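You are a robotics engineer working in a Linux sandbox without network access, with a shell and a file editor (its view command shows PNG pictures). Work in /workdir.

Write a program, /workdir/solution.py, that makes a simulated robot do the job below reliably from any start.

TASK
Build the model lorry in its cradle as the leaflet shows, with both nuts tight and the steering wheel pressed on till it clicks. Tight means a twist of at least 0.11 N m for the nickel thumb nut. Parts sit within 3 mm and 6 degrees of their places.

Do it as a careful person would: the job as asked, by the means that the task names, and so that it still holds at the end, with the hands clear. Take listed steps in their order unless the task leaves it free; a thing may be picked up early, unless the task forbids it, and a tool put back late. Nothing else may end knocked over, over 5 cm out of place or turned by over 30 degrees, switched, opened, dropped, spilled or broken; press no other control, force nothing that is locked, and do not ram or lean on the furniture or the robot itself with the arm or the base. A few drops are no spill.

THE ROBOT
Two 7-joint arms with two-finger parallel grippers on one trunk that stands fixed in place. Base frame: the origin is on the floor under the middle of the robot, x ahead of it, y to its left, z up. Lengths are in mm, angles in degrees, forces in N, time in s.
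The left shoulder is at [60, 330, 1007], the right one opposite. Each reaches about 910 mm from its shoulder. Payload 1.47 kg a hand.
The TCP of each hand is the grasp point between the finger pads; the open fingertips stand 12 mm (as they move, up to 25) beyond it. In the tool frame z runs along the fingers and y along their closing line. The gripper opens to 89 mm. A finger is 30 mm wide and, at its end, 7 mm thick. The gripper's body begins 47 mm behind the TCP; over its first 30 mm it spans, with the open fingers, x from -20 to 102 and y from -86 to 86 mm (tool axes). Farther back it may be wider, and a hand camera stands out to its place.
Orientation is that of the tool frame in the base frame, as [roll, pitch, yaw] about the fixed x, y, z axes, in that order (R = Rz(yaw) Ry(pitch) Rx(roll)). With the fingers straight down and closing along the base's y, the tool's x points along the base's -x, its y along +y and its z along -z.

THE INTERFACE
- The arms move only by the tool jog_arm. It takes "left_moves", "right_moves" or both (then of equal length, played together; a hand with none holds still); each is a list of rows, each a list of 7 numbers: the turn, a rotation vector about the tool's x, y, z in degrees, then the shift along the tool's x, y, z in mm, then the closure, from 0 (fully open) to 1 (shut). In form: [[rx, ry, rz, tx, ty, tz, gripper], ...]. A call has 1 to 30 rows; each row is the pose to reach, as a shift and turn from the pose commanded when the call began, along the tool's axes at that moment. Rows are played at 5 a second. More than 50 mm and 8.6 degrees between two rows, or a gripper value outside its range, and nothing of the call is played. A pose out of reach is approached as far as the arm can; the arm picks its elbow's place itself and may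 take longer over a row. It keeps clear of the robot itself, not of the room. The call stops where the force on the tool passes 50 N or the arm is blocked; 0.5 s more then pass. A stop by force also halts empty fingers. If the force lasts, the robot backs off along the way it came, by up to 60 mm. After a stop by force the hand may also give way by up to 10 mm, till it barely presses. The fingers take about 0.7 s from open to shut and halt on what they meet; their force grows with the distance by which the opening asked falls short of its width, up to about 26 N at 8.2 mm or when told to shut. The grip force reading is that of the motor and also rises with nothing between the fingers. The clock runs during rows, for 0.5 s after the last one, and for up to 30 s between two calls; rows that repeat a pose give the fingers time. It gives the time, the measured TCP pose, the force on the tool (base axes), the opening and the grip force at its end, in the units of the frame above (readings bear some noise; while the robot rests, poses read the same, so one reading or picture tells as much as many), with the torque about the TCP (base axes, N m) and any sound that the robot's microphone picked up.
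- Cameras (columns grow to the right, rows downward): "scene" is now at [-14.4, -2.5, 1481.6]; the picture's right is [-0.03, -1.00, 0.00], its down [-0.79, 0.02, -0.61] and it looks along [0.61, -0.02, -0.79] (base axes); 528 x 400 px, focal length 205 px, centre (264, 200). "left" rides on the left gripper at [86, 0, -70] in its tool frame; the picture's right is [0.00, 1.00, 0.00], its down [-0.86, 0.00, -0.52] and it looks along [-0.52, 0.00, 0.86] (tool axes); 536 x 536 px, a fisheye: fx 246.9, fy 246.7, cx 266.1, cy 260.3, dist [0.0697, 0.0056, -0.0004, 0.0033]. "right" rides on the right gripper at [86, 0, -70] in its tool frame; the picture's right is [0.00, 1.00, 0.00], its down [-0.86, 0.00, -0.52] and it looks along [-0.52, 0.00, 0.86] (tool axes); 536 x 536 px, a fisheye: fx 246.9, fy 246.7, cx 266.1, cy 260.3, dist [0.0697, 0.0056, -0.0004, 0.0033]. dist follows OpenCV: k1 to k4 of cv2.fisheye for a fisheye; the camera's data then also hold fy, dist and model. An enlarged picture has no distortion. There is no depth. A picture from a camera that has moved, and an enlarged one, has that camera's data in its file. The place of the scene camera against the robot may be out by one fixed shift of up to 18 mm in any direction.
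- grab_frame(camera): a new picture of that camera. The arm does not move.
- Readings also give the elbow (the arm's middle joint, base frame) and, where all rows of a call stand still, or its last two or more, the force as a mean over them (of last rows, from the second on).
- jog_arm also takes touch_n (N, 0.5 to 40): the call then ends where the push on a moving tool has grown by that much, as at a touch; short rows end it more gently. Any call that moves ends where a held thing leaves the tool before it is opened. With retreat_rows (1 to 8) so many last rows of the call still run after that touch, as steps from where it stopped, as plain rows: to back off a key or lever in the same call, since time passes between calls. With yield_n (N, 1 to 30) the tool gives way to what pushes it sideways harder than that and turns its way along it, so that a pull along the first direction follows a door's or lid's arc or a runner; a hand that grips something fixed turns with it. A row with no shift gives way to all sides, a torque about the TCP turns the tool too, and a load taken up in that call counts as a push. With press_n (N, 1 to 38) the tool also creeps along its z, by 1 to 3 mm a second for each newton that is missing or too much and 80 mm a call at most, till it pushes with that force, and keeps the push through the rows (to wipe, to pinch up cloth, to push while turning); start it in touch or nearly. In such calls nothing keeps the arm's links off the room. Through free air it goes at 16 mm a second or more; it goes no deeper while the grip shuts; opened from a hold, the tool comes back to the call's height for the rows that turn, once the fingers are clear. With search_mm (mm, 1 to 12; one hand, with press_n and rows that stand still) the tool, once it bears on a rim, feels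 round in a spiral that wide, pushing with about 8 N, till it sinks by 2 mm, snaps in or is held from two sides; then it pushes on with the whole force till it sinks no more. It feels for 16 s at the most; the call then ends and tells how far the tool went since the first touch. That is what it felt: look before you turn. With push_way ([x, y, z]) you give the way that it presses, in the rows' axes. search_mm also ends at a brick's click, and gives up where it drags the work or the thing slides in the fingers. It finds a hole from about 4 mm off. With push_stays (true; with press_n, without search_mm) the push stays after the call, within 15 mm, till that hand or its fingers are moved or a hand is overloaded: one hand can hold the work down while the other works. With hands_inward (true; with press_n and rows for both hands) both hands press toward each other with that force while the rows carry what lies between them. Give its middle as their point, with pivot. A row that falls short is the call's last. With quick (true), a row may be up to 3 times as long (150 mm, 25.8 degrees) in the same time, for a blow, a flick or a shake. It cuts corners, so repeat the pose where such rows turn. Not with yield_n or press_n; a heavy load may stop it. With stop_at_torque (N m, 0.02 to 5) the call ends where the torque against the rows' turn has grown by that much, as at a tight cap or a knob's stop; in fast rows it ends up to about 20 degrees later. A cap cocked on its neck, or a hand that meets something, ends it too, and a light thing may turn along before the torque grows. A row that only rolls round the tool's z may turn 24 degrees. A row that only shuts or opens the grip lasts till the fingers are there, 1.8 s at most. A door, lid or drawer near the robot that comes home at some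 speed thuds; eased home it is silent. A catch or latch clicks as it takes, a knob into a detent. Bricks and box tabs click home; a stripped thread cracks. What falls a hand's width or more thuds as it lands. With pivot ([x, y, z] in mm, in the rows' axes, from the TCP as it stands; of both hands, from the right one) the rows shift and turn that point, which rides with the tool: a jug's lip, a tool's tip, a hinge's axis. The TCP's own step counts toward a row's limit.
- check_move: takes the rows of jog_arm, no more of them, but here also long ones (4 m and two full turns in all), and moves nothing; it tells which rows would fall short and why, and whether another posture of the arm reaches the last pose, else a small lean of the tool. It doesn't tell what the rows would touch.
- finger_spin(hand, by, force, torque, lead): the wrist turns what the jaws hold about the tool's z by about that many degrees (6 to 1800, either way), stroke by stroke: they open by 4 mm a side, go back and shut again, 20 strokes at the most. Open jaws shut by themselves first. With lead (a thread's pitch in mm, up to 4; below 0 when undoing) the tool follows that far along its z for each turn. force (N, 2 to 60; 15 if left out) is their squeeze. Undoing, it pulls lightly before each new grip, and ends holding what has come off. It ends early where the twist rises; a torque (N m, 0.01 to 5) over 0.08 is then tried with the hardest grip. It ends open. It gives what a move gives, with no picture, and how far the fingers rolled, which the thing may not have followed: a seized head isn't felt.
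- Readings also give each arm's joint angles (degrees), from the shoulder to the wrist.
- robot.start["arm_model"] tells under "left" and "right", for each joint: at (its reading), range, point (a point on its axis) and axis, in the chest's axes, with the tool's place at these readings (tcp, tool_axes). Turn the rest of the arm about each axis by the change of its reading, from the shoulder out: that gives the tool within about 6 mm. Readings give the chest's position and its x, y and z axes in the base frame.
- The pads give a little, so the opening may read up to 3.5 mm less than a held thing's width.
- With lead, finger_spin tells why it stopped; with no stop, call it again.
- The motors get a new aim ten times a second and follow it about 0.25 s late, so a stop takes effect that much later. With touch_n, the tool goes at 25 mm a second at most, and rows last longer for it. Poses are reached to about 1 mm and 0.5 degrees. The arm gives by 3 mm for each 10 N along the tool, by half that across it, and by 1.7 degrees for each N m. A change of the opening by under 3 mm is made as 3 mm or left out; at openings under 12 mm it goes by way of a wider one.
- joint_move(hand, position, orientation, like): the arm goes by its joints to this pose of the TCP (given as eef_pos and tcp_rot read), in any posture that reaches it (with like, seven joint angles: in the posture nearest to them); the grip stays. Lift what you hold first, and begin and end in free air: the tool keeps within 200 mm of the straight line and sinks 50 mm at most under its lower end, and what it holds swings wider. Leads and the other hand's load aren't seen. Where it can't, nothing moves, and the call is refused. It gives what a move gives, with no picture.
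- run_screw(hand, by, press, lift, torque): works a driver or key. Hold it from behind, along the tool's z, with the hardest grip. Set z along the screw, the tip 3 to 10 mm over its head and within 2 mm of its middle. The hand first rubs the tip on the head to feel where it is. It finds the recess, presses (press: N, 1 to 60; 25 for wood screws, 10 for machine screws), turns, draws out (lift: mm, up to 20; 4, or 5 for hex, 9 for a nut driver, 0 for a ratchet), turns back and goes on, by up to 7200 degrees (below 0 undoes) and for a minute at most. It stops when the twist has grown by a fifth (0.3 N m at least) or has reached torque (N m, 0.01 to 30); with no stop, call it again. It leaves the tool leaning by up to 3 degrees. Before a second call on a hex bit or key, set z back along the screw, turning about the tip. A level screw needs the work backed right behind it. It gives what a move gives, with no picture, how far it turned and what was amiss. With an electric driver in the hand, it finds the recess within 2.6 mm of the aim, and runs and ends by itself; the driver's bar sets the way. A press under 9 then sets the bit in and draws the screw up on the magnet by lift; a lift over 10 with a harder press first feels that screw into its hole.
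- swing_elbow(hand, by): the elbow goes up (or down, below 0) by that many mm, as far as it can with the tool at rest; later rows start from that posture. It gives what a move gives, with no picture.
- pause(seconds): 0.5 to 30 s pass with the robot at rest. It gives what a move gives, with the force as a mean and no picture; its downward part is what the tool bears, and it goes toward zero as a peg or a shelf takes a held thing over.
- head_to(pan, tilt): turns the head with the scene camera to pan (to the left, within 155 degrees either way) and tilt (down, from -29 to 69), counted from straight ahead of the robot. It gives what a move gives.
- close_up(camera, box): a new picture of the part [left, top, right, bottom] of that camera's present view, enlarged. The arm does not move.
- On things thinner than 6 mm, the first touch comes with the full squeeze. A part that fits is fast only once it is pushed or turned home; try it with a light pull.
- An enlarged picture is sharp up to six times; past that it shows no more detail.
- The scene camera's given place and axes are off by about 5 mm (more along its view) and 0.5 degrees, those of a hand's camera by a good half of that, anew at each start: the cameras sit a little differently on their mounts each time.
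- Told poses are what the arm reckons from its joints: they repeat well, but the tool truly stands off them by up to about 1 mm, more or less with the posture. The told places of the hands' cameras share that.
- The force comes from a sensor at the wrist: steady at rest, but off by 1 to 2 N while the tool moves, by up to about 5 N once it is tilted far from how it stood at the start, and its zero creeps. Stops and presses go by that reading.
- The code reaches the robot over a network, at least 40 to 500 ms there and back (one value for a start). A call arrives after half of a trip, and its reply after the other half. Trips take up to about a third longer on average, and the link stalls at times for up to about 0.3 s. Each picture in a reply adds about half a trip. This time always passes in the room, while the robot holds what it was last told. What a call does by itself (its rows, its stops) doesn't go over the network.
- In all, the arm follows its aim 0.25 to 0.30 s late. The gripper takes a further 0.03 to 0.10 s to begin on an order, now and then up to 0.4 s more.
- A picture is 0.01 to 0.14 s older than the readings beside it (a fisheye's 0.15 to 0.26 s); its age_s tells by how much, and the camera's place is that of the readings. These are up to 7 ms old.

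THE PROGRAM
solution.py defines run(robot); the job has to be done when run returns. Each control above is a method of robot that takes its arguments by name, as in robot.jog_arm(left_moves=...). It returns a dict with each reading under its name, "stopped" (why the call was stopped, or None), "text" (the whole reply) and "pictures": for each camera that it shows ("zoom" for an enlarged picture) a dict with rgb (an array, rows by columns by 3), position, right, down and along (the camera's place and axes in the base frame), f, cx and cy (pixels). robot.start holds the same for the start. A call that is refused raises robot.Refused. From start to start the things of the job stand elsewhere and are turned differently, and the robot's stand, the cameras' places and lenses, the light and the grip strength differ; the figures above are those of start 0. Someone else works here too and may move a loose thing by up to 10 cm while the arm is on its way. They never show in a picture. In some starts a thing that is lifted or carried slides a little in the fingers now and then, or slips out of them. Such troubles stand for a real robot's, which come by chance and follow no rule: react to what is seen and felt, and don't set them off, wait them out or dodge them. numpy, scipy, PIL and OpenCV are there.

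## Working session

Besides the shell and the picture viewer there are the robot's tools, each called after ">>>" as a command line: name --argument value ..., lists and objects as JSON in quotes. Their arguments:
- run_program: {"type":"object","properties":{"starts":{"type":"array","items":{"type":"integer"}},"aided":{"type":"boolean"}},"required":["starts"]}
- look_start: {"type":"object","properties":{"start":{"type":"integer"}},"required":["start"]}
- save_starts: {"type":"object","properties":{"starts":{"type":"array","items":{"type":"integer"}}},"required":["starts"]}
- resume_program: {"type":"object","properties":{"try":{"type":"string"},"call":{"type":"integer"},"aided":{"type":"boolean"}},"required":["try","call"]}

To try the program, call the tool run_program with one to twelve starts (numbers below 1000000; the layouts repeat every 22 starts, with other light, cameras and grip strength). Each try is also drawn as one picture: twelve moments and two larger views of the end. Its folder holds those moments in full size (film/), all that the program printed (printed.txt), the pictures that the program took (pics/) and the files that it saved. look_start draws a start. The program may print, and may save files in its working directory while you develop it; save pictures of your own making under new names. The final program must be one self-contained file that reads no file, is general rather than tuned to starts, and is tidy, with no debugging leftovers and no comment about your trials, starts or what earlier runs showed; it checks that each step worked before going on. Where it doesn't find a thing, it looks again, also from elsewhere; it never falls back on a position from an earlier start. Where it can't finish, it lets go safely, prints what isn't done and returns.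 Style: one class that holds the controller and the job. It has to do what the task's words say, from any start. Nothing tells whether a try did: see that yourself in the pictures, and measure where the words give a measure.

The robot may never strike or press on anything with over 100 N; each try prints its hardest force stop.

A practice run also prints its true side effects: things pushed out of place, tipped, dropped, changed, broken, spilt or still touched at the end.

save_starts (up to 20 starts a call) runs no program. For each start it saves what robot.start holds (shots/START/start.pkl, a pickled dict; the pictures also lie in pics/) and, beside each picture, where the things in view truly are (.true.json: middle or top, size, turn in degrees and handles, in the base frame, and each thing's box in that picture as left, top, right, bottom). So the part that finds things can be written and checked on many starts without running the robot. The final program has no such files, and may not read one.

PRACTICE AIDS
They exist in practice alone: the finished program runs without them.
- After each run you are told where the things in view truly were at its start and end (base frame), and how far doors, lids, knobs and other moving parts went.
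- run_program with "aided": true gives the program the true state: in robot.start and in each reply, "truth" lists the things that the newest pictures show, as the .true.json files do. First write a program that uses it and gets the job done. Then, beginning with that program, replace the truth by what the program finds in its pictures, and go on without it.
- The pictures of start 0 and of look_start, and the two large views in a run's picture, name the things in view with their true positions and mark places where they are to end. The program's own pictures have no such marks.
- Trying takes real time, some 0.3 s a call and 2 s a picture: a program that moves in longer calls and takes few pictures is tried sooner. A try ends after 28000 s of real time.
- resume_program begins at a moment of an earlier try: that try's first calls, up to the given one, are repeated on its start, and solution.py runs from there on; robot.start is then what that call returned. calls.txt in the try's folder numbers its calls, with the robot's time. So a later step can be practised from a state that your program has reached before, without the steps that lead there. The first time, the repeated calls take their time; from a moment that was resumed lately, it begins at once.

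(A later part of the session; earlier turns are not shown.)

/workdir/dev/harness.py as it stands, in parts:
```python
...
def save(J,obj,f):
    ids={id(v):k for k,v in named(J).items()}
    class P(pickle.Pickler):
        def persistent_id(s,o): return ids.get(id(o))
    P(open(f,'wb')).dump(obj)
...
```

View /workdir/runs/081_start7055/film.png

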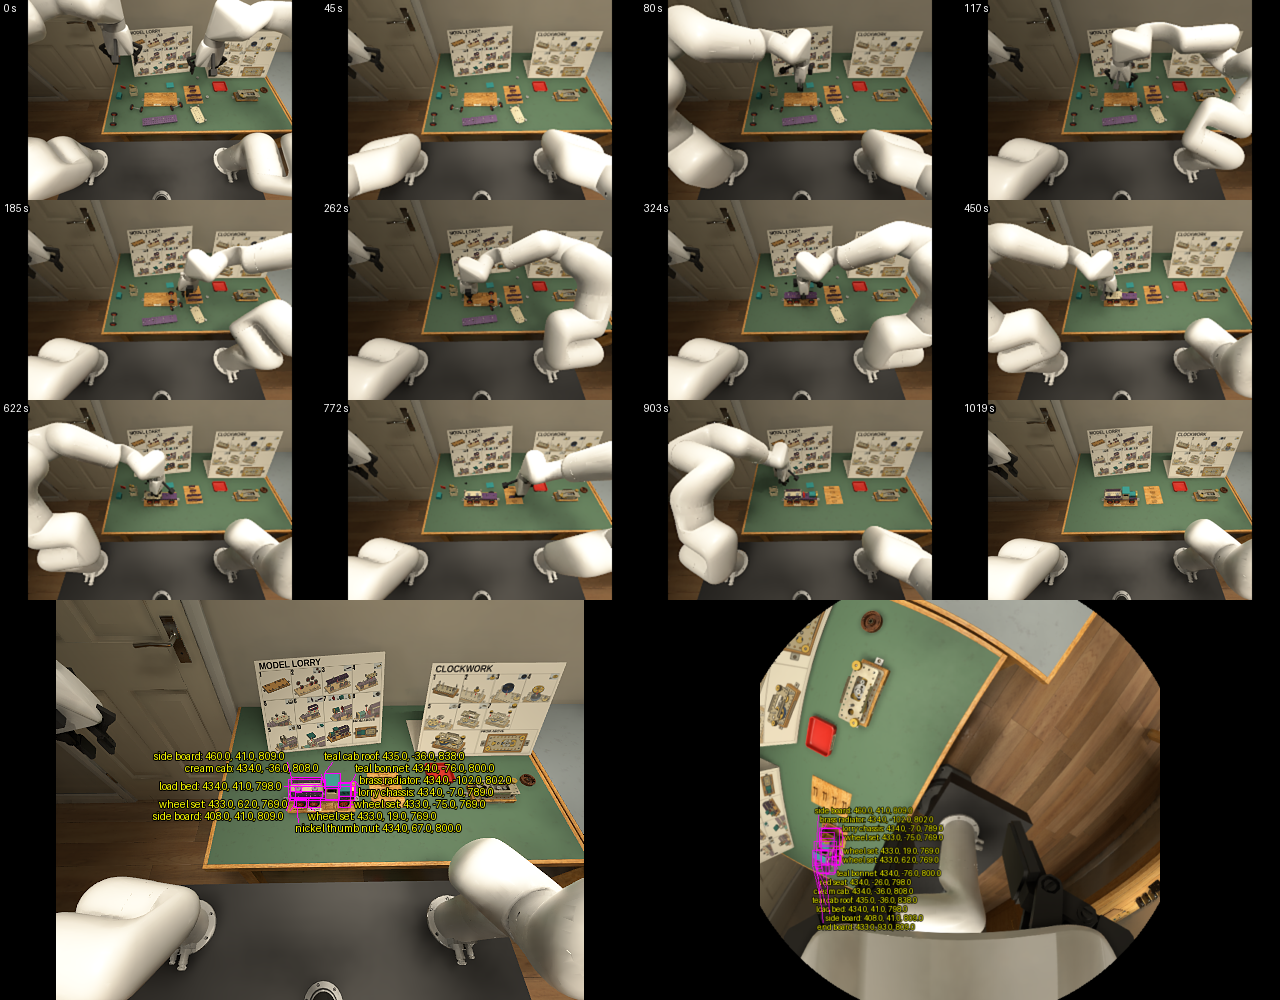

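```bash
cd /workdir; cat runs/081_start7055/printed.txt | head -40; ls runs/081_start7055/pics | head -120; sed -n 1,130p src/3_see.py
```

```text
Setback: the wheel set is not home.
The lorry is built.
000_left.json
000_left.png
000_right.json
000_right.png
000_scene.json
000_scene.png
014_right.json
014_right.png
015_zoom.json
015_zoom.png
018_right.json
018_right.png
019_zoom.json
019_zoom.png
023_right.json
023_right.png
024_zoom.json
024_zoom.png
028_right.json
028_right.png
029_zoom.json
029_zoom.png
035_left.json
035_left.png
036_zoom.json
036_zoom.png
040_left.json
040_left.png
041_zoom.json
041_zoom.png
046_zoom.json
046_zoom.png
050_zoom.json
050_zoom.png
053_zoom.json
053_zoom.png
057_zoom.json
057_zoom.png
072_zoom.json
072_zoom.png
075_zoom.json
075_zoom.png
079_zoom.json
079_zoom.png
083_zoom.json
083_zoom.png
093_zoom.json
093_zoom.png
103_zoom.json
103_zoom.png
106_zoom.json
106_zoom.png
112_zoom.json
112_zoom.png
115_zoom.json
115_zoom.png
118_zoom.json
118_zoom.png
123_zoom.json
123_zoom.png
126_zoom.json
126_zoom.png
130_zoom.json
130_zoom.png
134_zoom.json
134_zoom.png
137_zoom.json
137_zoom.png
141_zoom.json
141_zoom.png
144_zoom.json
144_zoom.png
148_zoom.json
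148_zoom.png
157_zoom.json
157_zoom.png
160_zoom.json
160_zoom.png
166_zoom.json
166_zoom.png
169_zoom.json
169_zoom.png
178_zoom.json
178_zoom.png
181_zoom.json
181_zoom.png
188_zoom.json
188_zoom.png
191_zoom.json
191_zoom.png
200_zoom.json
200_zoom.png
203_zoom.json
203_zoom.png
215_zoom.json
215_zoom.png
219_zoom.json
219_zoom.png
227_zoom.json
227_zoom.png
230_zoom.json
230_zoom.png
237_zoom.json
237_zoom.png
240_zoom.json
240_zoom.png
249_zoom.json
249_zoom.png
250_zoom.json
250_zoom.png
253_zoom.json
253_zoom.png
254_zoom.json
254_zoom.png
260_zoom.json
260_zoom.png
261_zoom.json
261_zoom.png
268_zoom.json
268_zoom.png


# ---------------------------------------------------------------- finding things in pictures

def lattice(xs, ys, z):
    """A level grid of points."""
    return np.stack([*np.meshgrid(xs, ys), np.full((len(ys), len(xs)), float(z))], -1)


def sampled(view, image, points):
    """The values of an image that belongs to a view, at a 2-D array of points; 0 outside the picture."""
    pixels = project(view, points.reshape(-1, 3)).reshape(*points.shape[:2], 2)
    return cv2.remap(image, pixels.astype(np.float32), None, cv2.INTER_LINEAR)


def oblong_mask(half_length, half_width, yaw, size):
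    x, y = moved(flat(yaw=-yaw), lattice(*[np.arange(-size, size + 1)] * 2, 0))[..., :2].transpose(2, 0, 1)
    return (np.clip(half_length - abs(x) + 0.5, 0, 1) * np.clip(half_width - abs(y) + 0.5, 0, 1)).astype(np.float32)


def spot_cradle(views, below):
    """The likeliest pose of a wooden oblong of the cradle's size on a green top, some way under a height."""
    xs, ys, best, found = np.arange(100, 1000, 5), np.arange(-800, 800, 5), -np.inf, None
    evidence = [np.float32(coloured(tints, "wood")) - bare for tints, bare in map(tints_of, views)]
    for z in below - np.arange(150, 480, 15):
        plan = sum(sampled(view, image, lattice(xs, ys, z)) for view, image in zip(views, evidence))
        for yaw in range(0, 180, 6):
            inside = oblong_mask(108 / 5, 52 / 5, yaw, 28)
            ring = oblong_mask(120 / 5, 64 / 5, yaw, 28) - inside
            _, score, _, (i, j) = cv2.minMaxLoc(cv2.filter2D(plan, -1, inside / inside.sum() - ring / ring.sum()))
            if score > best:
                best, found = score, flat(xs[i], ys[j], z - 10, yaw)
    return found


def fit_cradle(guesses, views):
    """The cradle's pose and score, trying each guess both ways round."""
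    fits = []
    for guess in combined(np.array(guesses), turns(UP, HALF_TURN)):
        T, _ = search(CRADLE.shape, guess, views, (10, 10, 10, 0, 0, 4), pitch=2)
        fits.append(refine(CRADLE.shape, T, views, (5, 5, 5, 0, 0, 3), grain=0.5))
    return best_fit(fits)


# Bounds of (red / green, blue / green, brightness), as logarithms of their ratios to the table top's.
COLOURS = {
    "black": ((0.10, 0.03, -3.0), (0.35, 0.25, -0.25)),
    "purple": ((0.26, 0.22, -3.0), (0.70, 0.80, 3.0)),
    "red": ((0.45, -0.10, -3.0), (2.50, 0.25, 3.0)),
    "wood": ((0.30, -0.60, -3.0), (0.70, 0.05, 3.0)),
    "brass": ((0.10, -1.10, -3.0), (0.70, -0.16, 3.0)),
    "cream": ((0.13, -0.17, -0.8), (0.33, 0.22, 3.0)),
    "teal": ((-1.0, 0.07, -3.0), (0.04, 0.26, 3.0)),
    "nickel": ((0.12, 0.07, -0.2), (0.32, 0.27, 3.0)),
}


# Glossy things take on the colour beside them, but stay bluer than this.
MIRRORED = {("nickel", "cream"): 0.05, ("purple", "wood"): -0.17}


def coloured(tints, colour):
    """The mask of a colour. Brass is yellower than wood; purple paint is glossy, and brown where it mirrors wood."""
    mask = cv2.inRange(tints, *COLOURS[colour]) // 255
    yellow = tints @ np.float32((1, 0.53, 0)) < 0.22
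    mirroring = (tints @ np.float32((1, 0.6, -0.08)) > 0.52) & (tints[..., 0] < 0.85) & (tints[..., 1] > -0.1)
    return {"brass": mask & yellow, "wood": mask & ~yellow & ~mirroring, "purple": mask | mirroring}.get(colour, mask)


def disc(diameter):
    return cv2.getStructuringElement(cv2.MORPH_ELLIPSE, (int(diameter) | 1,) * 2)


def logs_of(rgb):
    """The logarithms of a picture's smoothed channels."""
    return np.log(cv2.blur(rgb.astype(np.float32), (3, 3)) + 15)


def tone_of(rgb, usual=None):
    """The table top's colour in a picture, or the usual one if it shows little of the top."""
    logs = logs_of(rgb)
    green = (abs(logs @ (-0.5, 1, -0.5) - 0.21) < 0.09) & (abs(logs @ (1, 0, -1)) < 0.4)
    if usual is not None and green.mean() < 0.15:
        return usual
    return np.median(logs[green] if green.any() else logs[0], axis=0)


def tints_of(view):
    """Each pixel's colour against the table top's, and the mask of the bare top."""
    red, middle, blue = cv2.split(logs_of(view.rgb) - view.tone)
    tints = cv2.merge([red - middle, blue - middle, (red + middle + blue) / 3])
    greyness = np.clip(0.77 * tints[..., 0] + 0.64 * tints[..., 1], -0.06, 0.07)
    return tints, np.hypot(tints[..., 0] - 0.77 * greyness, tints[..., 1] - 0.64 * greyness) < 0.06


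def fittings_of(kind):
    """The small parts of a thing that are not of its colour."""
    small = [solid for solid in kind.shape.solids if np.ptp(solid, axis=0).max() < 30]
    return screen_of(small + [box(0, 44, 37, 49, 9, 10.5)] * (kind is CRADLE))


def weighed(view, kind, things):
    """The view with each pixel's evidence for a thing of the kind (0 to 1), and its distance to what is known there.

    The kind's colour speaks for it; the colour of the table, or of a known thing where that stands, speaks against it.
    The fingers and the metal fittings of known things tell nothing.
    """
    tints, bare = tints_of(view)
    size, own = view.rgb.shape[1::-1], coloured(tints, kind.colour)
    grid = lattice(*(np.arange(1, length, 3) for length in size), 0)
    mute = view.screens + [(fittings_of(thing.kind), thing.pose)
                           for thing in things if thing.kind in (CRADLE, CHASSIS, BED)]
    screens = mute + [(thing.kind.shape, thing.pose) for thing in things]
    depth, met = (cv2.resize(values.reshape(grid.shape[:2]).astype(np.float32), size, interpolation=cv2.INTER_NEAREST)
                  for values in cast(view.pose[:3, 3], rays_of(view, grid.reshape(-1, 3)[:, :2]), screens))
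    against = np.float32(bare)
    for colour in {thing.kind.colour for thing in things}:
        numbers = [number for number, thing in enumerate(things, len(mute)) if thing.kind.colour == colour]
        covered = cv2.dilate(np.uint8(np.isin(met, numbers)), disc(9))
        doubt = (tints[..., 1] > MIRRORED.get((kind.colour, colour), np.inf)) * (0.5 + 0.5 * own)
        against = np.maximum(against, (covered & coloured(tints, colour)) * (1 - doubt))
    evidence = np.float32(0.5 * own + 0.5 * (1 - against))
    evidence[(cv2.dilate(np.uint8((met >= 0) & (met < len(mute))), disc(9)) > 0) & (evidence > 0)] = 0.5
    mask = cv2.dilate(np.clip(3 * cv2.blur(evidence, (5, 5)) - 0.3, 0.3, 1), disc(view.fx / 28))
    return SimpleNamespace(**{**vars(view), "evidence": evidence, "depth": depth, "mask": mask})


def silhouette(view, shape, T, corner=(0, 0), size=None):
    """The mask of a shape in a view, or in a window of it."""
    mask = np.zeros(view.rgb.shape[:2] if size is None else size, np.uint8)
```

```bash
cd /workdir; cat src/6_survey.py
```

```text
    # ------------------------------------------------------------ getting to know the place

    def nearest_hand(self, point):
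        return min(HANDS, key=lambda hand: np.linalg.norm(point - self.shoulder[hand]))

    def find_cradle(self):
        """Find roughly where the cradle is: in the first pictures, else with each hand looking from its own side."""
        views, fits = list(self.lens.values()), []
        height = min(self.tool(hand)[2, 3] for hand in HANDS)
        for inward in (0, 5, 22):
            if inward:
                for hand in HANDS:
                    bearing = SENSE[hand] * inward
                    place = self.shoulder[hand] + 350 * direction(bearing)
                    vantage = tool_pose((*place[:2], height + 70), bearing, 25)
                    if not self.follow(hand, self.sweep(hand, self.tool(hand), vantage)):
                        raise Setback("the %s arm was stopped on its way" % hand)
                views = [self.picture(hand) for hand in HANDS]
            fits.append(fit_cradle([spot_cradle(views, height)], views))
            LOG('cradle', fits[-1][0][:3, 3], yaw_of(fits[-1][0]), fits[-1][1])
            if fits[-1][1] > 0.3:
                break
        T, score = best_fit(fits)
        if score < 0.15:
            raise Setback("the cradle was not found")
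        self.cradle = make_thing(CRADLE, T)
        self.things = [self.cradle]

    def overlook(self, hand, point, height=350):
        """Put the hand's camera high over a point of the table."""
        bearing = self.bearing(hand, point)
        place = np.r_[point[:2], self.level + height] - 65 * direction(bearing)
        self.travel(hand, self.within_reach(hand, tool_pose(place, bearing, 15)))

    def tiles(self):
        """Points of the table from above which the whole work place is seen."""
        frame = self.cradle.pose @ flat(yaw=180 * (self.cradle.pose[:2, 1] @ self.cradle.pose[:2, 3] > 0))
        places = ((245, 70), (245, -210), (-15, -150), (-15, 80), (-275, -130), (-275, 100))
        return moved(frame, [(x, y, 10) for x, y in places])

    def survey(self):
        """Look over the table, calibrate both cameras and list what there is."""
        if self.cradle is None:
            self.find_cradle()
        for hand in HANDS:
            self.follow(hand, [flat(z=max(self.level + 360 - self.tool(hand)[2, 3], 0)) @ self.tool(hand)])
            self.park(hand)
        self.mount_error = {hand: np.eye(4) for hand in HANDS}
        first = self.nearest_hand(self.cradle.pose[:3, 3])
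        order = sorted(HANDS, key=lambda hand: hand == first)
        views = []
        for hand in order:
            for point in self.tiles():
                if self.nearest_hand(point) == hand:
                    self.overlook(hand, point)
                    views += [(hand, self.picture(hand)), (hand, self.picture(hand, point, 400))]
        pictures = [view for _, view in views]
        enlarged = pictures[1::2]
        self.cradle.pose, _ = fit_cradle([self.cradle.pose, spot_cradle(enlarged, self.level + 300)], enlarged)
        LOG('cradle again', self.cradle.pose[:3, 3], yaw_of(self.cradle.pose), _)
        self.others, _ = lay_of_the_table(pictures, self.things, self.cradle.pose[:3, 3])
        for hand in reversed(order):
            try:
                self.calibrate(hand)
            except Setback:
                if hand == first:
                    raise
                self.recover()
        for hand, view in views:
            view.pose = view.pose @ self.mount_error[hand]
        self.take_stock(enlarged)
        self.others, self.free_top = lay_of_the_table(pictures, self.things, self.cradle.pose[:3, 3])
        KEEP('survey', (views, self.cradle.pose))

    def calibrate(self, hand):
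        """Find how the hand's camera really sits, from the cradle seen from four sides and one touch on it."""
        middle = moved(self.cradle.pose, (0, 0, 10))
        bearing, corners, fits, offsets = self.bearing(hand, middle), box(-108, 108, -52, 52, 0, 10), [], []
        for roll, height, back in ((-125, 110, 60), (-40, 160, -20), (40, 110, 70), (125, 160, 0)):
            yaw = bearing + roll
            self.travel(hand, self.raised_clear(hand, tool_pose(middle + height * UP - back * direction(yaw), yaw)))
            view = self.picture(hand, middle, 260)
            offsets.append(self.offset[hand] @ view.tool[:3, :3])
            T, _ = search(CRADLE.shape, self.cradle.pose, [view], (12, 12, 10, 0, 0, 2), pitch=1.5)
            for grain in (0.5, 0.25, 0.15):
                T, score = refine(CRADLE.shape, T, [view], (3, 3, 3, 1, 1, 1), grain=grain)
            SHOW('cal', view, [(CRADLE.shape, T)], score)
            if score > 0.25:
                fits.append((view.pose, moved(inverse(view.pose) @ T, corners)))
        shift = np.mean(offsets, axis=0)  # the part of the offset that turns with the hand belongs to the mount
        self.mount[hand] = flat(*shift) @ self.mount[hand]
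        self.offset[hand] = self.offset[hand] - view.tool[:3, :3] @ shift
        LOG('mount shift', hand, shift.round(2))
        if len(fits) < 3:
            raise Setback("the %s camera does not show the cradle well enough" % hand)
        level, above = self.level, tool_pose(middle + 42 * UP, bearing + 90)
        if stretch_of(self.shoulder[hand], above) < 640:
            self.travel(hand, flat(z=60) @ above, 0)
            near = self.follow(hand, [above], touch_n=3)
            if not near or self.follow(hand, [flat(z=-35) @ above], step=1.5, touch_n=2):
                raise Setback("the cradle is not at the height where it was seen")
            level = self.tool(hand)[2, 3] - tip_of(0) - 10
            self.follow(hand, [flat(z=60) @ above], FULL_OPENING)

        def misfit(x):
            error, cradle = pose(x[:3], x[3:6]), flat(x[6], x[7], level, x[8])
            return np.r_[np.ravel([moved(camera @ error, seen) - moved(cradle, corners) for camera, seen in fits]),
                         x[:6] / (20, 20, 20, 3, 3, 3)]

        guess = np.r_[np.zeros(6), middle[:2], yaw_of(self.cradle.pose)]
        x = least_squares(misfit, guess, loss="cauchy", f_scale=0.7).x
        LOG('cal', hand, x.round(2), level, 'rms', misfit(x)[:-6].reshape(-1, 3).std(0).round(2))
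        self.mount_error[hand] = pose(x[:3], x[3:6])
        if hand == self.nearest_hand(middle):
            self.cradle.pose = flat(x[6], x[7], level, x[8])

    def of_kind(self, *kinds):
        return [thing for thing in self.things if thing.kind in kinds]

    def missing(self, kind):
        return kind.count - len(self.of_kind(kind))

    def unlisted(self, found):
        """Of sightings, the clear ones where nothing is listed, the best first."""
        for thing in sorted(found, key=lambda thing: -thing.score):
            wanted = thing.score > 0.38 and self.missing(thing.kind)
            if wanted and all(overlap(thing, other) < 0.3 for other in self.things):
                yield thing

    def take_stock(self, views):
        """List the loose things that the views show."""
        for thing in self.unlisted(thing for view in views for thing in sightings(view, LOOSE, self.level)):
            self.things.append(thing)
            LOG('found', thing.kind.name, thing.pose[:3, 3], round(yaw_of(thing.pose), 1), round(thing.score, 2))
            if thing.kind is HOLDER:
                self.list_boards(thing, views)

    def list_boards(self, holder, views):
        """Find which way round the holder stands, and which of its slots are full."""
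        def fitted(kind, T):
            scores = [refine(kind.shape, T, [view], (1.5, 1.5, 1.5, 0, 0, 1), grain=0.4)[1] for view in views]
            return make_thing(kind, T, np.mean(scores))

        def likeliest(kind, way):
            slots = [fitted(kind, way @ flat(0, y, 4)) for other, y in BOARDS_IN_HOLDER if other is kind]
            return sorted(slots, key=lambda board: -board.score)[:self.missing(kind)]

        views = [weighed(view, SIDE_BOARD, self.things) for view in views if shows(view, holder.pose[:3, 3], 60)]
        ways = [likeliest(END_BOARD, way) + likeliest(SIDE_BOARD, way) for way in holder.pose @ HOLDER.alike]
        LOG('holder ways', [np.round([b.score for b in boards], 2) for boards in ways])
        boards = max(ways, key=lambda boards: sum(board.score for board in boards))
        self.things += [board for board in boards if board.score > 0.2 or not self.searches]

    def in_holder(self, thing):
        loose_board = thing.kind in BOARDS and thing.seat is None
        return loose_board and any(overlap(thing, holder) > 0.9 for holder in self.of_kind(HOLDER))

    def forget(self, *things):
        """Strike things that are not where they were thought to be off the list."""
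        self.last_seen = moved(things[0].pose, things[0].kind.middle)
        self.things = self.things_but(*things)

    def look_round(self, point, size):
        """Pictures of a place from three sides."""
        hand = self.nearest_hand(point)
        bearing, distance = self.bearing(hand, point), np.linalg.norm((point - self.shoulder[hand])[:2])
        lean = pose(point, np.interp(distance, (150, 300, 660, 820), (25, 0, 0, -35)) * direction(bearing + 90))
        rolls = np.array([-115, 0, 115]) * (1 if wrap(yaw_of(self.tool(hand)) - bearing) < 0 else -1)
        views = []
        for roll in rolls + 12 * (self.searches % 3 - 1):
            tool = lean @ tool_pose(max(75, 0.8 * size - 70) * UP, bearing + roll)
            self.travel(hand, self.raised_clear(hand, tool, FULL_OPENING), FULL_OPENING)
            views.append(self.picture(hand, point, size))
        return views

    def find_near(self, kind, place, guesses):
        """Look from three sides for a thing that lies near a place, any way up; gives the best fit and the views."""
        for _ in range(2):
            views = [weighed(view, kind, self.things) for view in self.look_round(place, kind.size + 90)]
            KEEP('locate', (kind, views, self.things, place, (self.level, guesses)))
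            thing = locate(kind, views, self.screens(flat(*place)), place, self.level, guesses)
            SHOW('locate ' + kind.name, views, [(kind.shape, thing.pose)], thing.score, moved(thing.pose, kind.middle), tilt_of(thing.pose[:3, 2]))
            looked_at, place = place, moved(thing.pose, kind.middle)
            if not LIKELY / 2 < thing.score < CERTAIN or np.linalg.norm(place - looked_at) < 30:
                break
        return thing, views

    def leads(self, kind):
        """Gives places where a missing thing may be, each with the poses in which it seems to stand there.

        First come those round where it was last seen, then the clear ones all over the table, then the rest.
        """
        lost = self.last_seen is not None
        start = np.r_[self.last_seen[:2], self.level] if lost else self.cradle.pose[:3, 3]
        shift, faint = 30 * direction(137 * self.searches), []
        for point in [start, *sorted(self.tiles() + shift, key=lambda tile: np.linalg.norm(tile - start))]:
            hand = self.nearest_hand(point)
            self.overlook(hand, point, 260 if point is start else 320)
            view = weighed(self.picture(hand, point, 380), kind, self.things)
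            upright = [] if kind in BOARDS else sightings(view, [kind], self.level)
            standing = [thing.pose for thing in self.unlisted(upright)][:2]
            places = [moved(T, kind.middle) for T in standing]
            blots = leads_in(view, kind, self.free_top, self.others if lost else self.others[:0])
            SHOW('search ' + kind.name, view, [(kind.shape, T) for T in standing], places + blots)
            if point is start and lost:
                places += [*blots, start + 20 * UP]
            else:
                faint += enumerate(blots)
            yield from ((place, standing) for place in places)
        yield from ((place, []) for _, place in sorted(faint, key=lambda ranked: ranked[0]))

    def look_for(self, kind):
        """Search for a missing thing and list it. A weak fit ends the search only near where the thing was lost."""
        self.searches += 1
        finds, tried = [], []
        for place, standing in self.leads(kind):
            if any(np.linalg.norm(place - other) < 25 for other in tried):
                continue
            thing, views = self.find_near(kind, place, self.likely_poses + standing)
            tried.append(place)
            finds.append((thing, views))
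            new = all(gap_between(thing.pose, T)[0] > 25 for T in self.weak_finds)
            near = self.last_seen is not None and radius_of(moved(thing.pose, kind.middle) - self.last_seen) < 70
            if thing.score > (LIKELY if new and near else CERTAIN):
                break
        thing, views = max(finds, key=lambda find: find[0].score, default=(None, None))
        self.last_seen = None
        self.vain_searches = self.vain_searches + 1 if thing is None or thing.score < LIKELY else 0
        if self.vain_searches:
            raise Setback("no %s was found" % kind.name)
        if thing.score < CERTAIN:
            self.weak_finds.append(thing.pose)
        self.things.append(thing)
        thing.untouched = False
        distance = cKDTree(moved(thing.pose, kind.shape.cloud)[:, :2]).query(self.others[:, :2])[0]
        self.others = self.others[distance > 20]
        if kind is HOLDER:
            self.list_boards(thing, views)
        return thing
```

```bash
cd /workdir; grep -n "def cradle_shape" -A22 src/2_parts.py; grep -n "AXLES" src/*.py; sed -n 130,290p src/3_see.py; cat dev/harness.py | head -60
```

```text
24:def cradle_shape():
25-    base = np.vstack([oblong(-108, 108, -52, 52, 0, 2.5), oblong(-108, 108, -52, 52, 7.5, 2.5),
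26-                      oblong(-105.6, 105.6, -49.6, 49.6, 10, 1.6)])
27-    chocks = mirrored([np.vstack([oblong(11, 20, 25, 44, 10), oblong(15, 20, 25, 44, 16)])], "x", "y")
28-    solids = [base, *mirrored([box(108, 123, -9, 9, 0, 4)], "x"), *(s + x * AHEAD for s in chocks for x in AXLES)]
29-    return make_shape(solids, marks=[(oblong(0, 44, 37, 49, 10), UP)], spacing=1.5)
30-
31-
32-def holder_shape():
33-    base = np.vstack([*(oblong(-54.7, 54.7, -71.8, 71.8, z, 2) for z in (0, 3)),
34-                      oblong(-53.7, 53.7, -70.8, 70.8, 4, 1.6)])
35-    cheeks = mirrored([box(-15.5, 15.5, 1.55, 4.85, 4, 11.7)], "y")
36-    return make_shape([base, *(cheek + y * LEFT for cheek in cheeks for y in (-54, -18, 18, 54))], spacing=1.5)
37-
38-
39-def wheel_set_shape():
40-    wheel = [turned(0, 0, (26, 16.5), (28.3, 18.85), (34.7, 18.85), (37, 16.5)), turned(0, 0, (23, 4), (26, 4))]
41-    solids = [*mirrored(wheel, "z"), turned(0, 0, (-23, 2), (23, 2))]
42-    return make_shape([axes(solid, "xzy") + 19 * UP for solid in solids])
43-
44-
45-def chassis_shape():
46-    prong = np.array([(x, y, z) for x, z in ((2.4, 9), (2.4, 2.5), (4.2, 0), (8.8, 0), (12.8, 9)) for y in (20.7, 22)])
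src/2_parts.py:6:AXLES = (68, -26, -69)
src/2_parts.py:28:    solids = [base, *mirrored([box(108, 123, -9, 9, 0, 4)], "x"), *(s + x * AHEAD for s in chocks for x in AXLES)]
src/2_parts.py:48:              *(solid + x * AHEAD for solid in mirrored([prong], "x", "y") for x in AXLES),
src/2_parts.py:194:    make_step(WHEEL_SET, (CRADLE,), [flat(x, 0, 10) for x in AXLES], 7),
    mask = np.zeros(view.rgb.shape[:2] if size is None else size, np.uint8)
    for solid in shape.solids:
        pixels = np.rint((project(view, moved(T, solid)) - corner) * 8).astype(np.int32)
        cv2.fillConvexPoly(mask, cv2.convexHull(pixels), 1, shift=3)
    return mask


def has_its_colour(view, kind, T):
    """Whether a held thing's colour shows where it is fitted. Nuts and boards show too little of it to tell."""
    hand, tool = view.screens[0]
    free = silhouette(view, kind.shape, T) > silhouette(view, SimpleNamespace(solids=hand.solids[:8]), tool)
    return kind in (NUT, *BOARDS) or free.sum() < 20 or coloured(tints_of(view)[0], kind.colour)[free].mean() > 0.18


def outline_match(view, evidence, shape, T, reach):
    """How well the shape's silhouette fits the evidence, and its pose, shifted by up to `reach` mm to fit best."""
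    if moved(inverse(view.pose) @ T, shape.corners)[:, 2].min() < 50:
        return 0.0, T
    middle = moved(T, shape.corners.mean(0))
    scale = view.fx / ((middle - view.pose[:3, 3]) @ view.pose[:3, 2])
    pixels, margin, slack = project(view, moved(T, shape.corners)), int(4 * scale) + 1, int(reach * scale)
    corner = pixels.min(0).astype(int) - margin
    size = pixels.max(0).astype(int) + margin - corner + 2
    inside = silhouette(view, shape, T, corner, size[::-1])
    ring = cv2.dilate(inside, disc(2 * margin)) - inside
    template = inside / max(inside.sum(), 1) - ring / max(ring.sum(), 1)
    window = cv2.warpAffine(evidence, np.c_[np.eye(2), slack - corner], tuple(size + 2 * slack), borderValue=0.25)
    _, score, _, place = cv2.minMaxLoc(cv2.matchTemplate(window, template.astype(np.float32), cv2.TM_CCORR))
    return score, flat(*(on_level(view, project(view, [middle]) + place - slack, middle[2])[0] - middle)) @ T


def make_thing(kind, T, score=1.0):
    """One of the kit's things; seat is its place in the lorry once it is put there."""
    return SimpleNamespace(kind=kind, pose=T, score=score, seat=None, done=False, untouched=True)


def patches(view, colour, kind, level):
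    """The places over the table of patches in a colour mask that may be things of the kind, the largest first."""
    scale, extent = view.fx / (view.pose[2, 3] - level), np.ptp(kind.shape.corners, axis=0)
    seeds = cv2.morphologyEx(cv2.medianBlur(colour.astype(np.uint8), 3), cv2.MORPH_CLOSE, disc(4 * scale))
    _, _, stats, centres = cv2.connectedComponentsWithStats(seeds)
    areas = stats[:, cv2.CC_STAT_AREA] / scale ** 2
    return [on_level(view, centres[i], level + extent[2] / 2)[0] for i in np.argsort(-areas)
            if i and 0.05 * extent[0] * max(extent[1], 10) < areas[i] < 10 * kind.size ** 2]


def standing_near(view, evidence, kind, x, y, level):
    """The things of the kind, standing near a place of the table, that fit the evidence of a view."""
    radius = np.hypot(*np.ptp(kind.shape.corners, axis=0)[:2]) / 2
    yaws = (0,) if kind.spin is UP else np.arange(0, kind.period, np.clip(300 / radius, 6, 15))
    matches = [outline_match(view, evidence, kind.shape, flat(x, y, level, yaw), radius + 4) for yaw in yaws]
    best, *rest = sorted(matches, key=lambda match: -match[0])
    across = [(match, T) for match, T in rest if abs(wrap(yaw_of(T) - yaw_of(best[1]), kind.period)) > 60]
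    for match, T in [best, *across[:1]]:
        if match > max(0.35, 0.8 * best[0]):
            _, T = outline_match(view, evidence, kind.shape, T, 6)
            T, _ = search(kind.shape, T, [view], (3, 3, 0, 0, 0, 8 if rest else 0), pitch=0.8)
            T, score = refine(kind.shape, T, [view], (2, 2, 0, 0, 0, 4), grain=0.4)
            match, _ = outline_match(view, evidence, kind.shape, T, 0)
            yield make_thing(kind, T, match * (score + 0.3))


def sightings(view, kinds, level):
    """All that looks like one of the kinds standing on the table: things with a pose and a score."""
    tints, bare = tints_of(view)
    scale = view.fx / (view.pose[2, 3] - level)
    small = cv2.resize(cv2.medianBlur(np.uint8(~bare), 5), None, fx=0.25, fy=0.25, interpolation=cv2.INTER_NEAREST)
    bulky = cv2.resize(cv2.morphologyEx(small, cv2.MORPH_OPEN, disc(150 * scale / 4)), bare.shape[::-1])
    found = []
    for kind in kinds:
        colour = coloured(tints, kind.colour)
        if kind is NUT:
            colour = colour * (tints[..., 2] > 0.22)  # a nut's top shines; the steering wheel's may glint grey
        evidence = np.float32(0.5 * colour + 0.5 * ~bare)
        for x, y, _ in patches(view, colour * (1 - bulky), kind, level):
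            found += standing_near(view, evidence, kind, x, y, level)
    return found


def righted(kind, T):
    """Of the poses that leave a thing as it is, the most upright; a round thing's axis of pinching is put level."""
    poses = T @ kind.alike
    if kind.spin is not None:
        poses = combined(poses, turns(kind.spin, np.arange(-7, 8), kind.middle[2]))
    return poses[np.argmax(poses[:, 2, 2] + 0.01 * abs(poses[:, 2, 0]) * (kind.spin is UP))]


def distance_between(kind, one, other):
    """How far a thing's corners move, on average, from one pose to the other or its like."""
    corners = np.c_[kind.shape.corners, np.ones(len(kind.shape.corners))].T
    return np.linalg.norm((one - other @ kind.alike) @ corners, axis=1).mean(1).min()


def sits(kind, T, goal):
    """Whether a thing at T is on a goal: not beside it, not turned, and nowhere too high."""
    error = min(inverse(goal) @ T @ kind.alike, key=lambda offset: np.linalg.norm(turn_of(offset)))
    shifts = moved(error, kind.shape.corners) - kind.shape.corners
    LOG('   sits', error[:3, 3], turn_of(error), 'aside %.1f rise %.1f' % (np.linalg.norm(shifts[:, :2].mean(0)), shifts[:, 2].max()))
    return radius_of(shifts.mean(0)) < 2.2 and np.linalg.norm(turn_of(error)) < 9 and shifts[:, 2].max() < 1.8


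def leads_in(view, kind, top, ignored):
    """Where, over the points of a top and off the ignored ones, a weighed view shows most evidence for the kind."""
    level, leads = top[0, 2], []
    scale = view.fx / (view.pose[2, 3] - level)

    def pixels_of(points):
        return project(view, points[moved(inverse(view.pose), points)[:, 2] > 80]).astype(np.int32)

    wanted = cv2.fillConvexPoly(np.zeros_like(view.evidence), cv2.convexHull(pixels_of(top)), 1)
    wanted = cv2.dilate(wanted, np.ones((int(90 * scale),) * 2))
    for pixel in pixels_of(ignored).tolist():
        cv2.circle(wanted, pixel, int(12 * scale), 0, -1)
    solid = cv2.blur(wanted * (view.evidence > 0.75), (5, 5)) ** 4
    for _ in range(3):
        amount = cv2.filter2D(solid, -1, np.float32(disc(kind.size * scale)), borderType=cv2.BORDER_CONSTANT)
        _, most, _, pixel = cv2.minMaxLoc(amount)
        if most < 12 * scale ** 2:
            break
        patch = solid * cv2.circle(np.zeros_like(solid), pixel, int((kind.size / 2 + 8) * scale), 1, -1)
        row, column = np.rint(center_of_mass(patch)).astype(int)
        ray = rays_of(view, (column, row))[0]
        leads.append(view.pose[:3, 3] + ray * (min(view.depth[row, column], (level - view.pose[2, 3]) / ray[2]) - 10))
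        solid -= patch
    return leads


def volume_of(views, screens, ticks, level):
    """For each cell of a lattice, how much weighed views speak for the thing being there (up to 1) or against it."""
    cells = np.stack(np.meshgrid(*ticks, indexing="ij"), -1)
    points, pros, cons = cells.reshape(len(ticks[0]), -1, 3), 0, 0
    for view in views:
        distance = np.linalg.norm(points - view.pose[:3, 3], axis=2)
        covered = sampled(view, np.minimum(view.depth, 1e4), points) < distance - 1.5
        votes = np.float32(np.interp(view.evidence, (0, 0.25, 0.5, 1), (-1, -0.1, 0, 1)))
        vote = sampled(view, votes, points) * ~covered
        pros, cons = pros + np.maximum(vote, 0), cons + np.maximum(-vote, 0)
    volume = ((pros * 0.15 ** cons - 0.4 * cons) / len(views)).reshape(cells.shape[:3])
    volume[cells[..., 2] < level - 1] = -0.6
    for shape, T in screens:
        for solid, faces in zip(shape.solids, shape.planes):
            block = tuple(slice(*np.searchsorted(tick, (values.min(), values.max())))
                          for tick, values in zip(ticks, moved(T, solid).T))
            volume[block][(moved(inverse(T), cells[block]) @ faces[:, :3].T + faces[:, 3] < -1).all(-1)] = -0.6
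    return volume


def best_shifts(volume, clouds):
    """For each cloud of offsets in cells, the cell round which it gathers the most of a volume."""
    offsets = np.rint(clouds).astype(int)
    margin = abs(offsets).max()
    windows = sliding_window_view(np.pad(volume, margin, constant_values=-0.4), volume.shape)
    gathered = (sum(windows[tuple(cell)] for cell in cloud + margin) for cloud in offsets)
    return np.array([np.unravel_index(amounts.argmax(), volume.shape) for amounts in gathered])


def climb(volume, points, frames, places, spreads, tilting):
    """Move poses of points by shrinking random steps to where they gather most of a volume; the best first."""
    gyration, random = np.sqrt(points.var(0).sum() - points.var(0)), np.random.default_rng(0)
    for spread in spreads:
        smooth = gaussian_filter(volume, max(0.6 * spread, 0.6))
import os,sys,glob,types,time,pickle,numpy as np
sys.path.insert(0,'/workdir/dev')
np.set_printoptions(suppress=True,linewidth=250,precision=2)
def load():
    src=''.join(open(f).read() for f in sorted(glob.glob('/workdir/src/*.py')))
    m=types.ModuleType('job'); import linecache; linecache.cache['job.py']=(len(src),None,src.splitlines(True),'job.py')
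    exec(compile(src,'job.py','exec'),m.__dict__); return m
class Spy:
    b=None
    def __init__(s,r):
        s.r=r; s.start=r.start; s.Refused=r.Refused; s.out=open('log.txt','w',buffering=1); s.n=0; s.t0=time.time()
    def truth(s): return getattr(s,'__dict__').get('last',{}).get('truth')
    def log(s,*a): print(*a,file=s.out)
    def __getattr__(s,name):
        def f(**k):
            t=time.time(); s.n+=1
            try: r=getattr(s.r,name)(**k)
            except Exception as e: s.log(s.n,name,'REFUSED',e); raise
            h=k.get('hand') or k.get('camera') or ('left' if 'left_moves' in k else 'right' if 'right_moves' in k else getattr(s,'h','right')); s.h=h; s.last=r
            opt={a:b for a,b in k.items() if 'moves' not in a and a not in('hand','camera','position','orientation','like')}
            if h+'_eef_pos' in r:
                extra={a:b for a,b in r.items() if not a.startswith(('left_','right_','chest','head','stopped in')) and 'joints allow' not in a and a not in('t','text','stopped','pictures','truth')}
                s.log(s.n,'%.0f/%.0f'%(time.time()-s.t0,r['t']),name[:5],h[0],len(k.get(h+'_moves',[])),opt or '',r[h+'_eef_pos'],r[h+'_tcp_rot'],'w',r[h+'_gripper_width'],'F',r[h+'_force'],np.round(r[h+'_joint angles']).astype(int).tolist(),(r['stopped'] or '')[:70],extra or '')
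            if getattr(s,'b',None) is not None and s.b.held is not None and r.get('pictures') and r.get('truth'):
                Ti=np.linalg.inv(s.b.tool(h)); c=[(Ti@np.r_[t['centre'],1],t) for t in r['truth'] if s.b.held.kind.name in t['name'] and 'centre' in t]
                if c: p,t=min(c,key=lambda x:np.linalg.norm(x[0])); s.log('   truth in hand',p[:3],'tilt',t.get('tilt'))
            elif name=='check_move': s.log(s.n,'check',r['text'][:200])
            if 'left the tool' in (r.get('stopped') or '') and os.path.exists('/workdir/dev/ABORT'): print('SLIP',s.b.held and s.b.held.kind.name,s.n); s.r.pause(seconds=1); raise RuntimeError('slip')
            return r
        return f
def hooks(J,spy):
    import cv2,os
    J.LOG=spy.log; os.makedirs('dbg',exist_ok=True)
    def SHOW(tag,view,items,*info,screens=()):
        ims=[]
        for v in view if isinstance(view,list) else [view]:
            im=v.rgb.copy()
            for sh,T in items:
                for u in J.visible_edges(sh,T,v,screens,500).pixels: cv2.circle(im,tuple(np.round(u*8).astype(int)),6,(255,0,255),-1,cv2.LINE_AA,3)
            ims.append(cv2.resize(im,(536,536)))
        im=np.hstack(ims)
        cv2.putText(im,f'{spy.n} {tag}',(4,18),0,.6,(255,255,0),1,cv2.LINE_AA)
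        cv2.imwrite(f'dbg/{spy.n:03d}_{tag.replace(" ","_")}.jpg',im[...,::-1]); spy.log('  ',tag,*[np.round(x,2).tolist() if tag[:6]=='search' else np.round(x,2) for x in info])
        if tag[:5] not in('lorry','locat'): pickle.dump((slim(view),[T for _,T in items]),open(f'dbg/{spy.n:03d}_{tag.replace(" ","_")}.pkl','wb'))
    J.SHOW=SHOW
    def KEEP(name,x):
        if name=='locate': save(J,(x[0],[slim(v) for v in x[1]],*x[2:],spy.truth()),'dbg/%03d_case.pkl'%spy.n)
        else: pickle.dump(x,open(name+'.pkl','wb'))
    J.KEEP=KEEP
def slim(v): return types.SimpleNamespace(**{**{k:x for k,x in vars(v).items() if k not in('evidence','depth')},'mask':None})
def named(J):
    d={k:v for k,v in vars(J).items() if k.isupper() and isinstance(v,types.SimpleNamespace)}
    for i,st in enumerate(J.LEAFLET):
        d['step%d'%i]=st
        for j,x in enumerate(st.seats): d['seat%d_%d'%(i,j)]=x
    return d
def save(J,obj,f):
    ids={id(v):k for k,v in named(J).items()}
    class P(pickle.Pickler):
        def persistent_id(s,o): return ids.get(id(o))
```

```bash
cd /workdir; python3 -c "
from PIL import Image
import glob
fs=['015','019','024','029','036','041','046','050','053','057','072','075']
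ims=[Image.open('runs/081_start7055/pics/%s_zoom.png'%f).convert('RGB') for f in fs]
print([i.size for i in ims])
W=400
sheet=Image.new('RGB',(W*4,W*3))
for k,i in enumerate(ims):
    sheet.paste(i.resize((W,W)),((k%4)*W,(k//4)*W))
sheet.save('/tmp/s7055.png')
"
```

```text
[(536, 536), (536, 536), (536, 536), (536, 536), (536, 536), (536, 536), (536, 536), (536, 536), (536, 536), (536, 536), (536, 536), (536, 536)]
```

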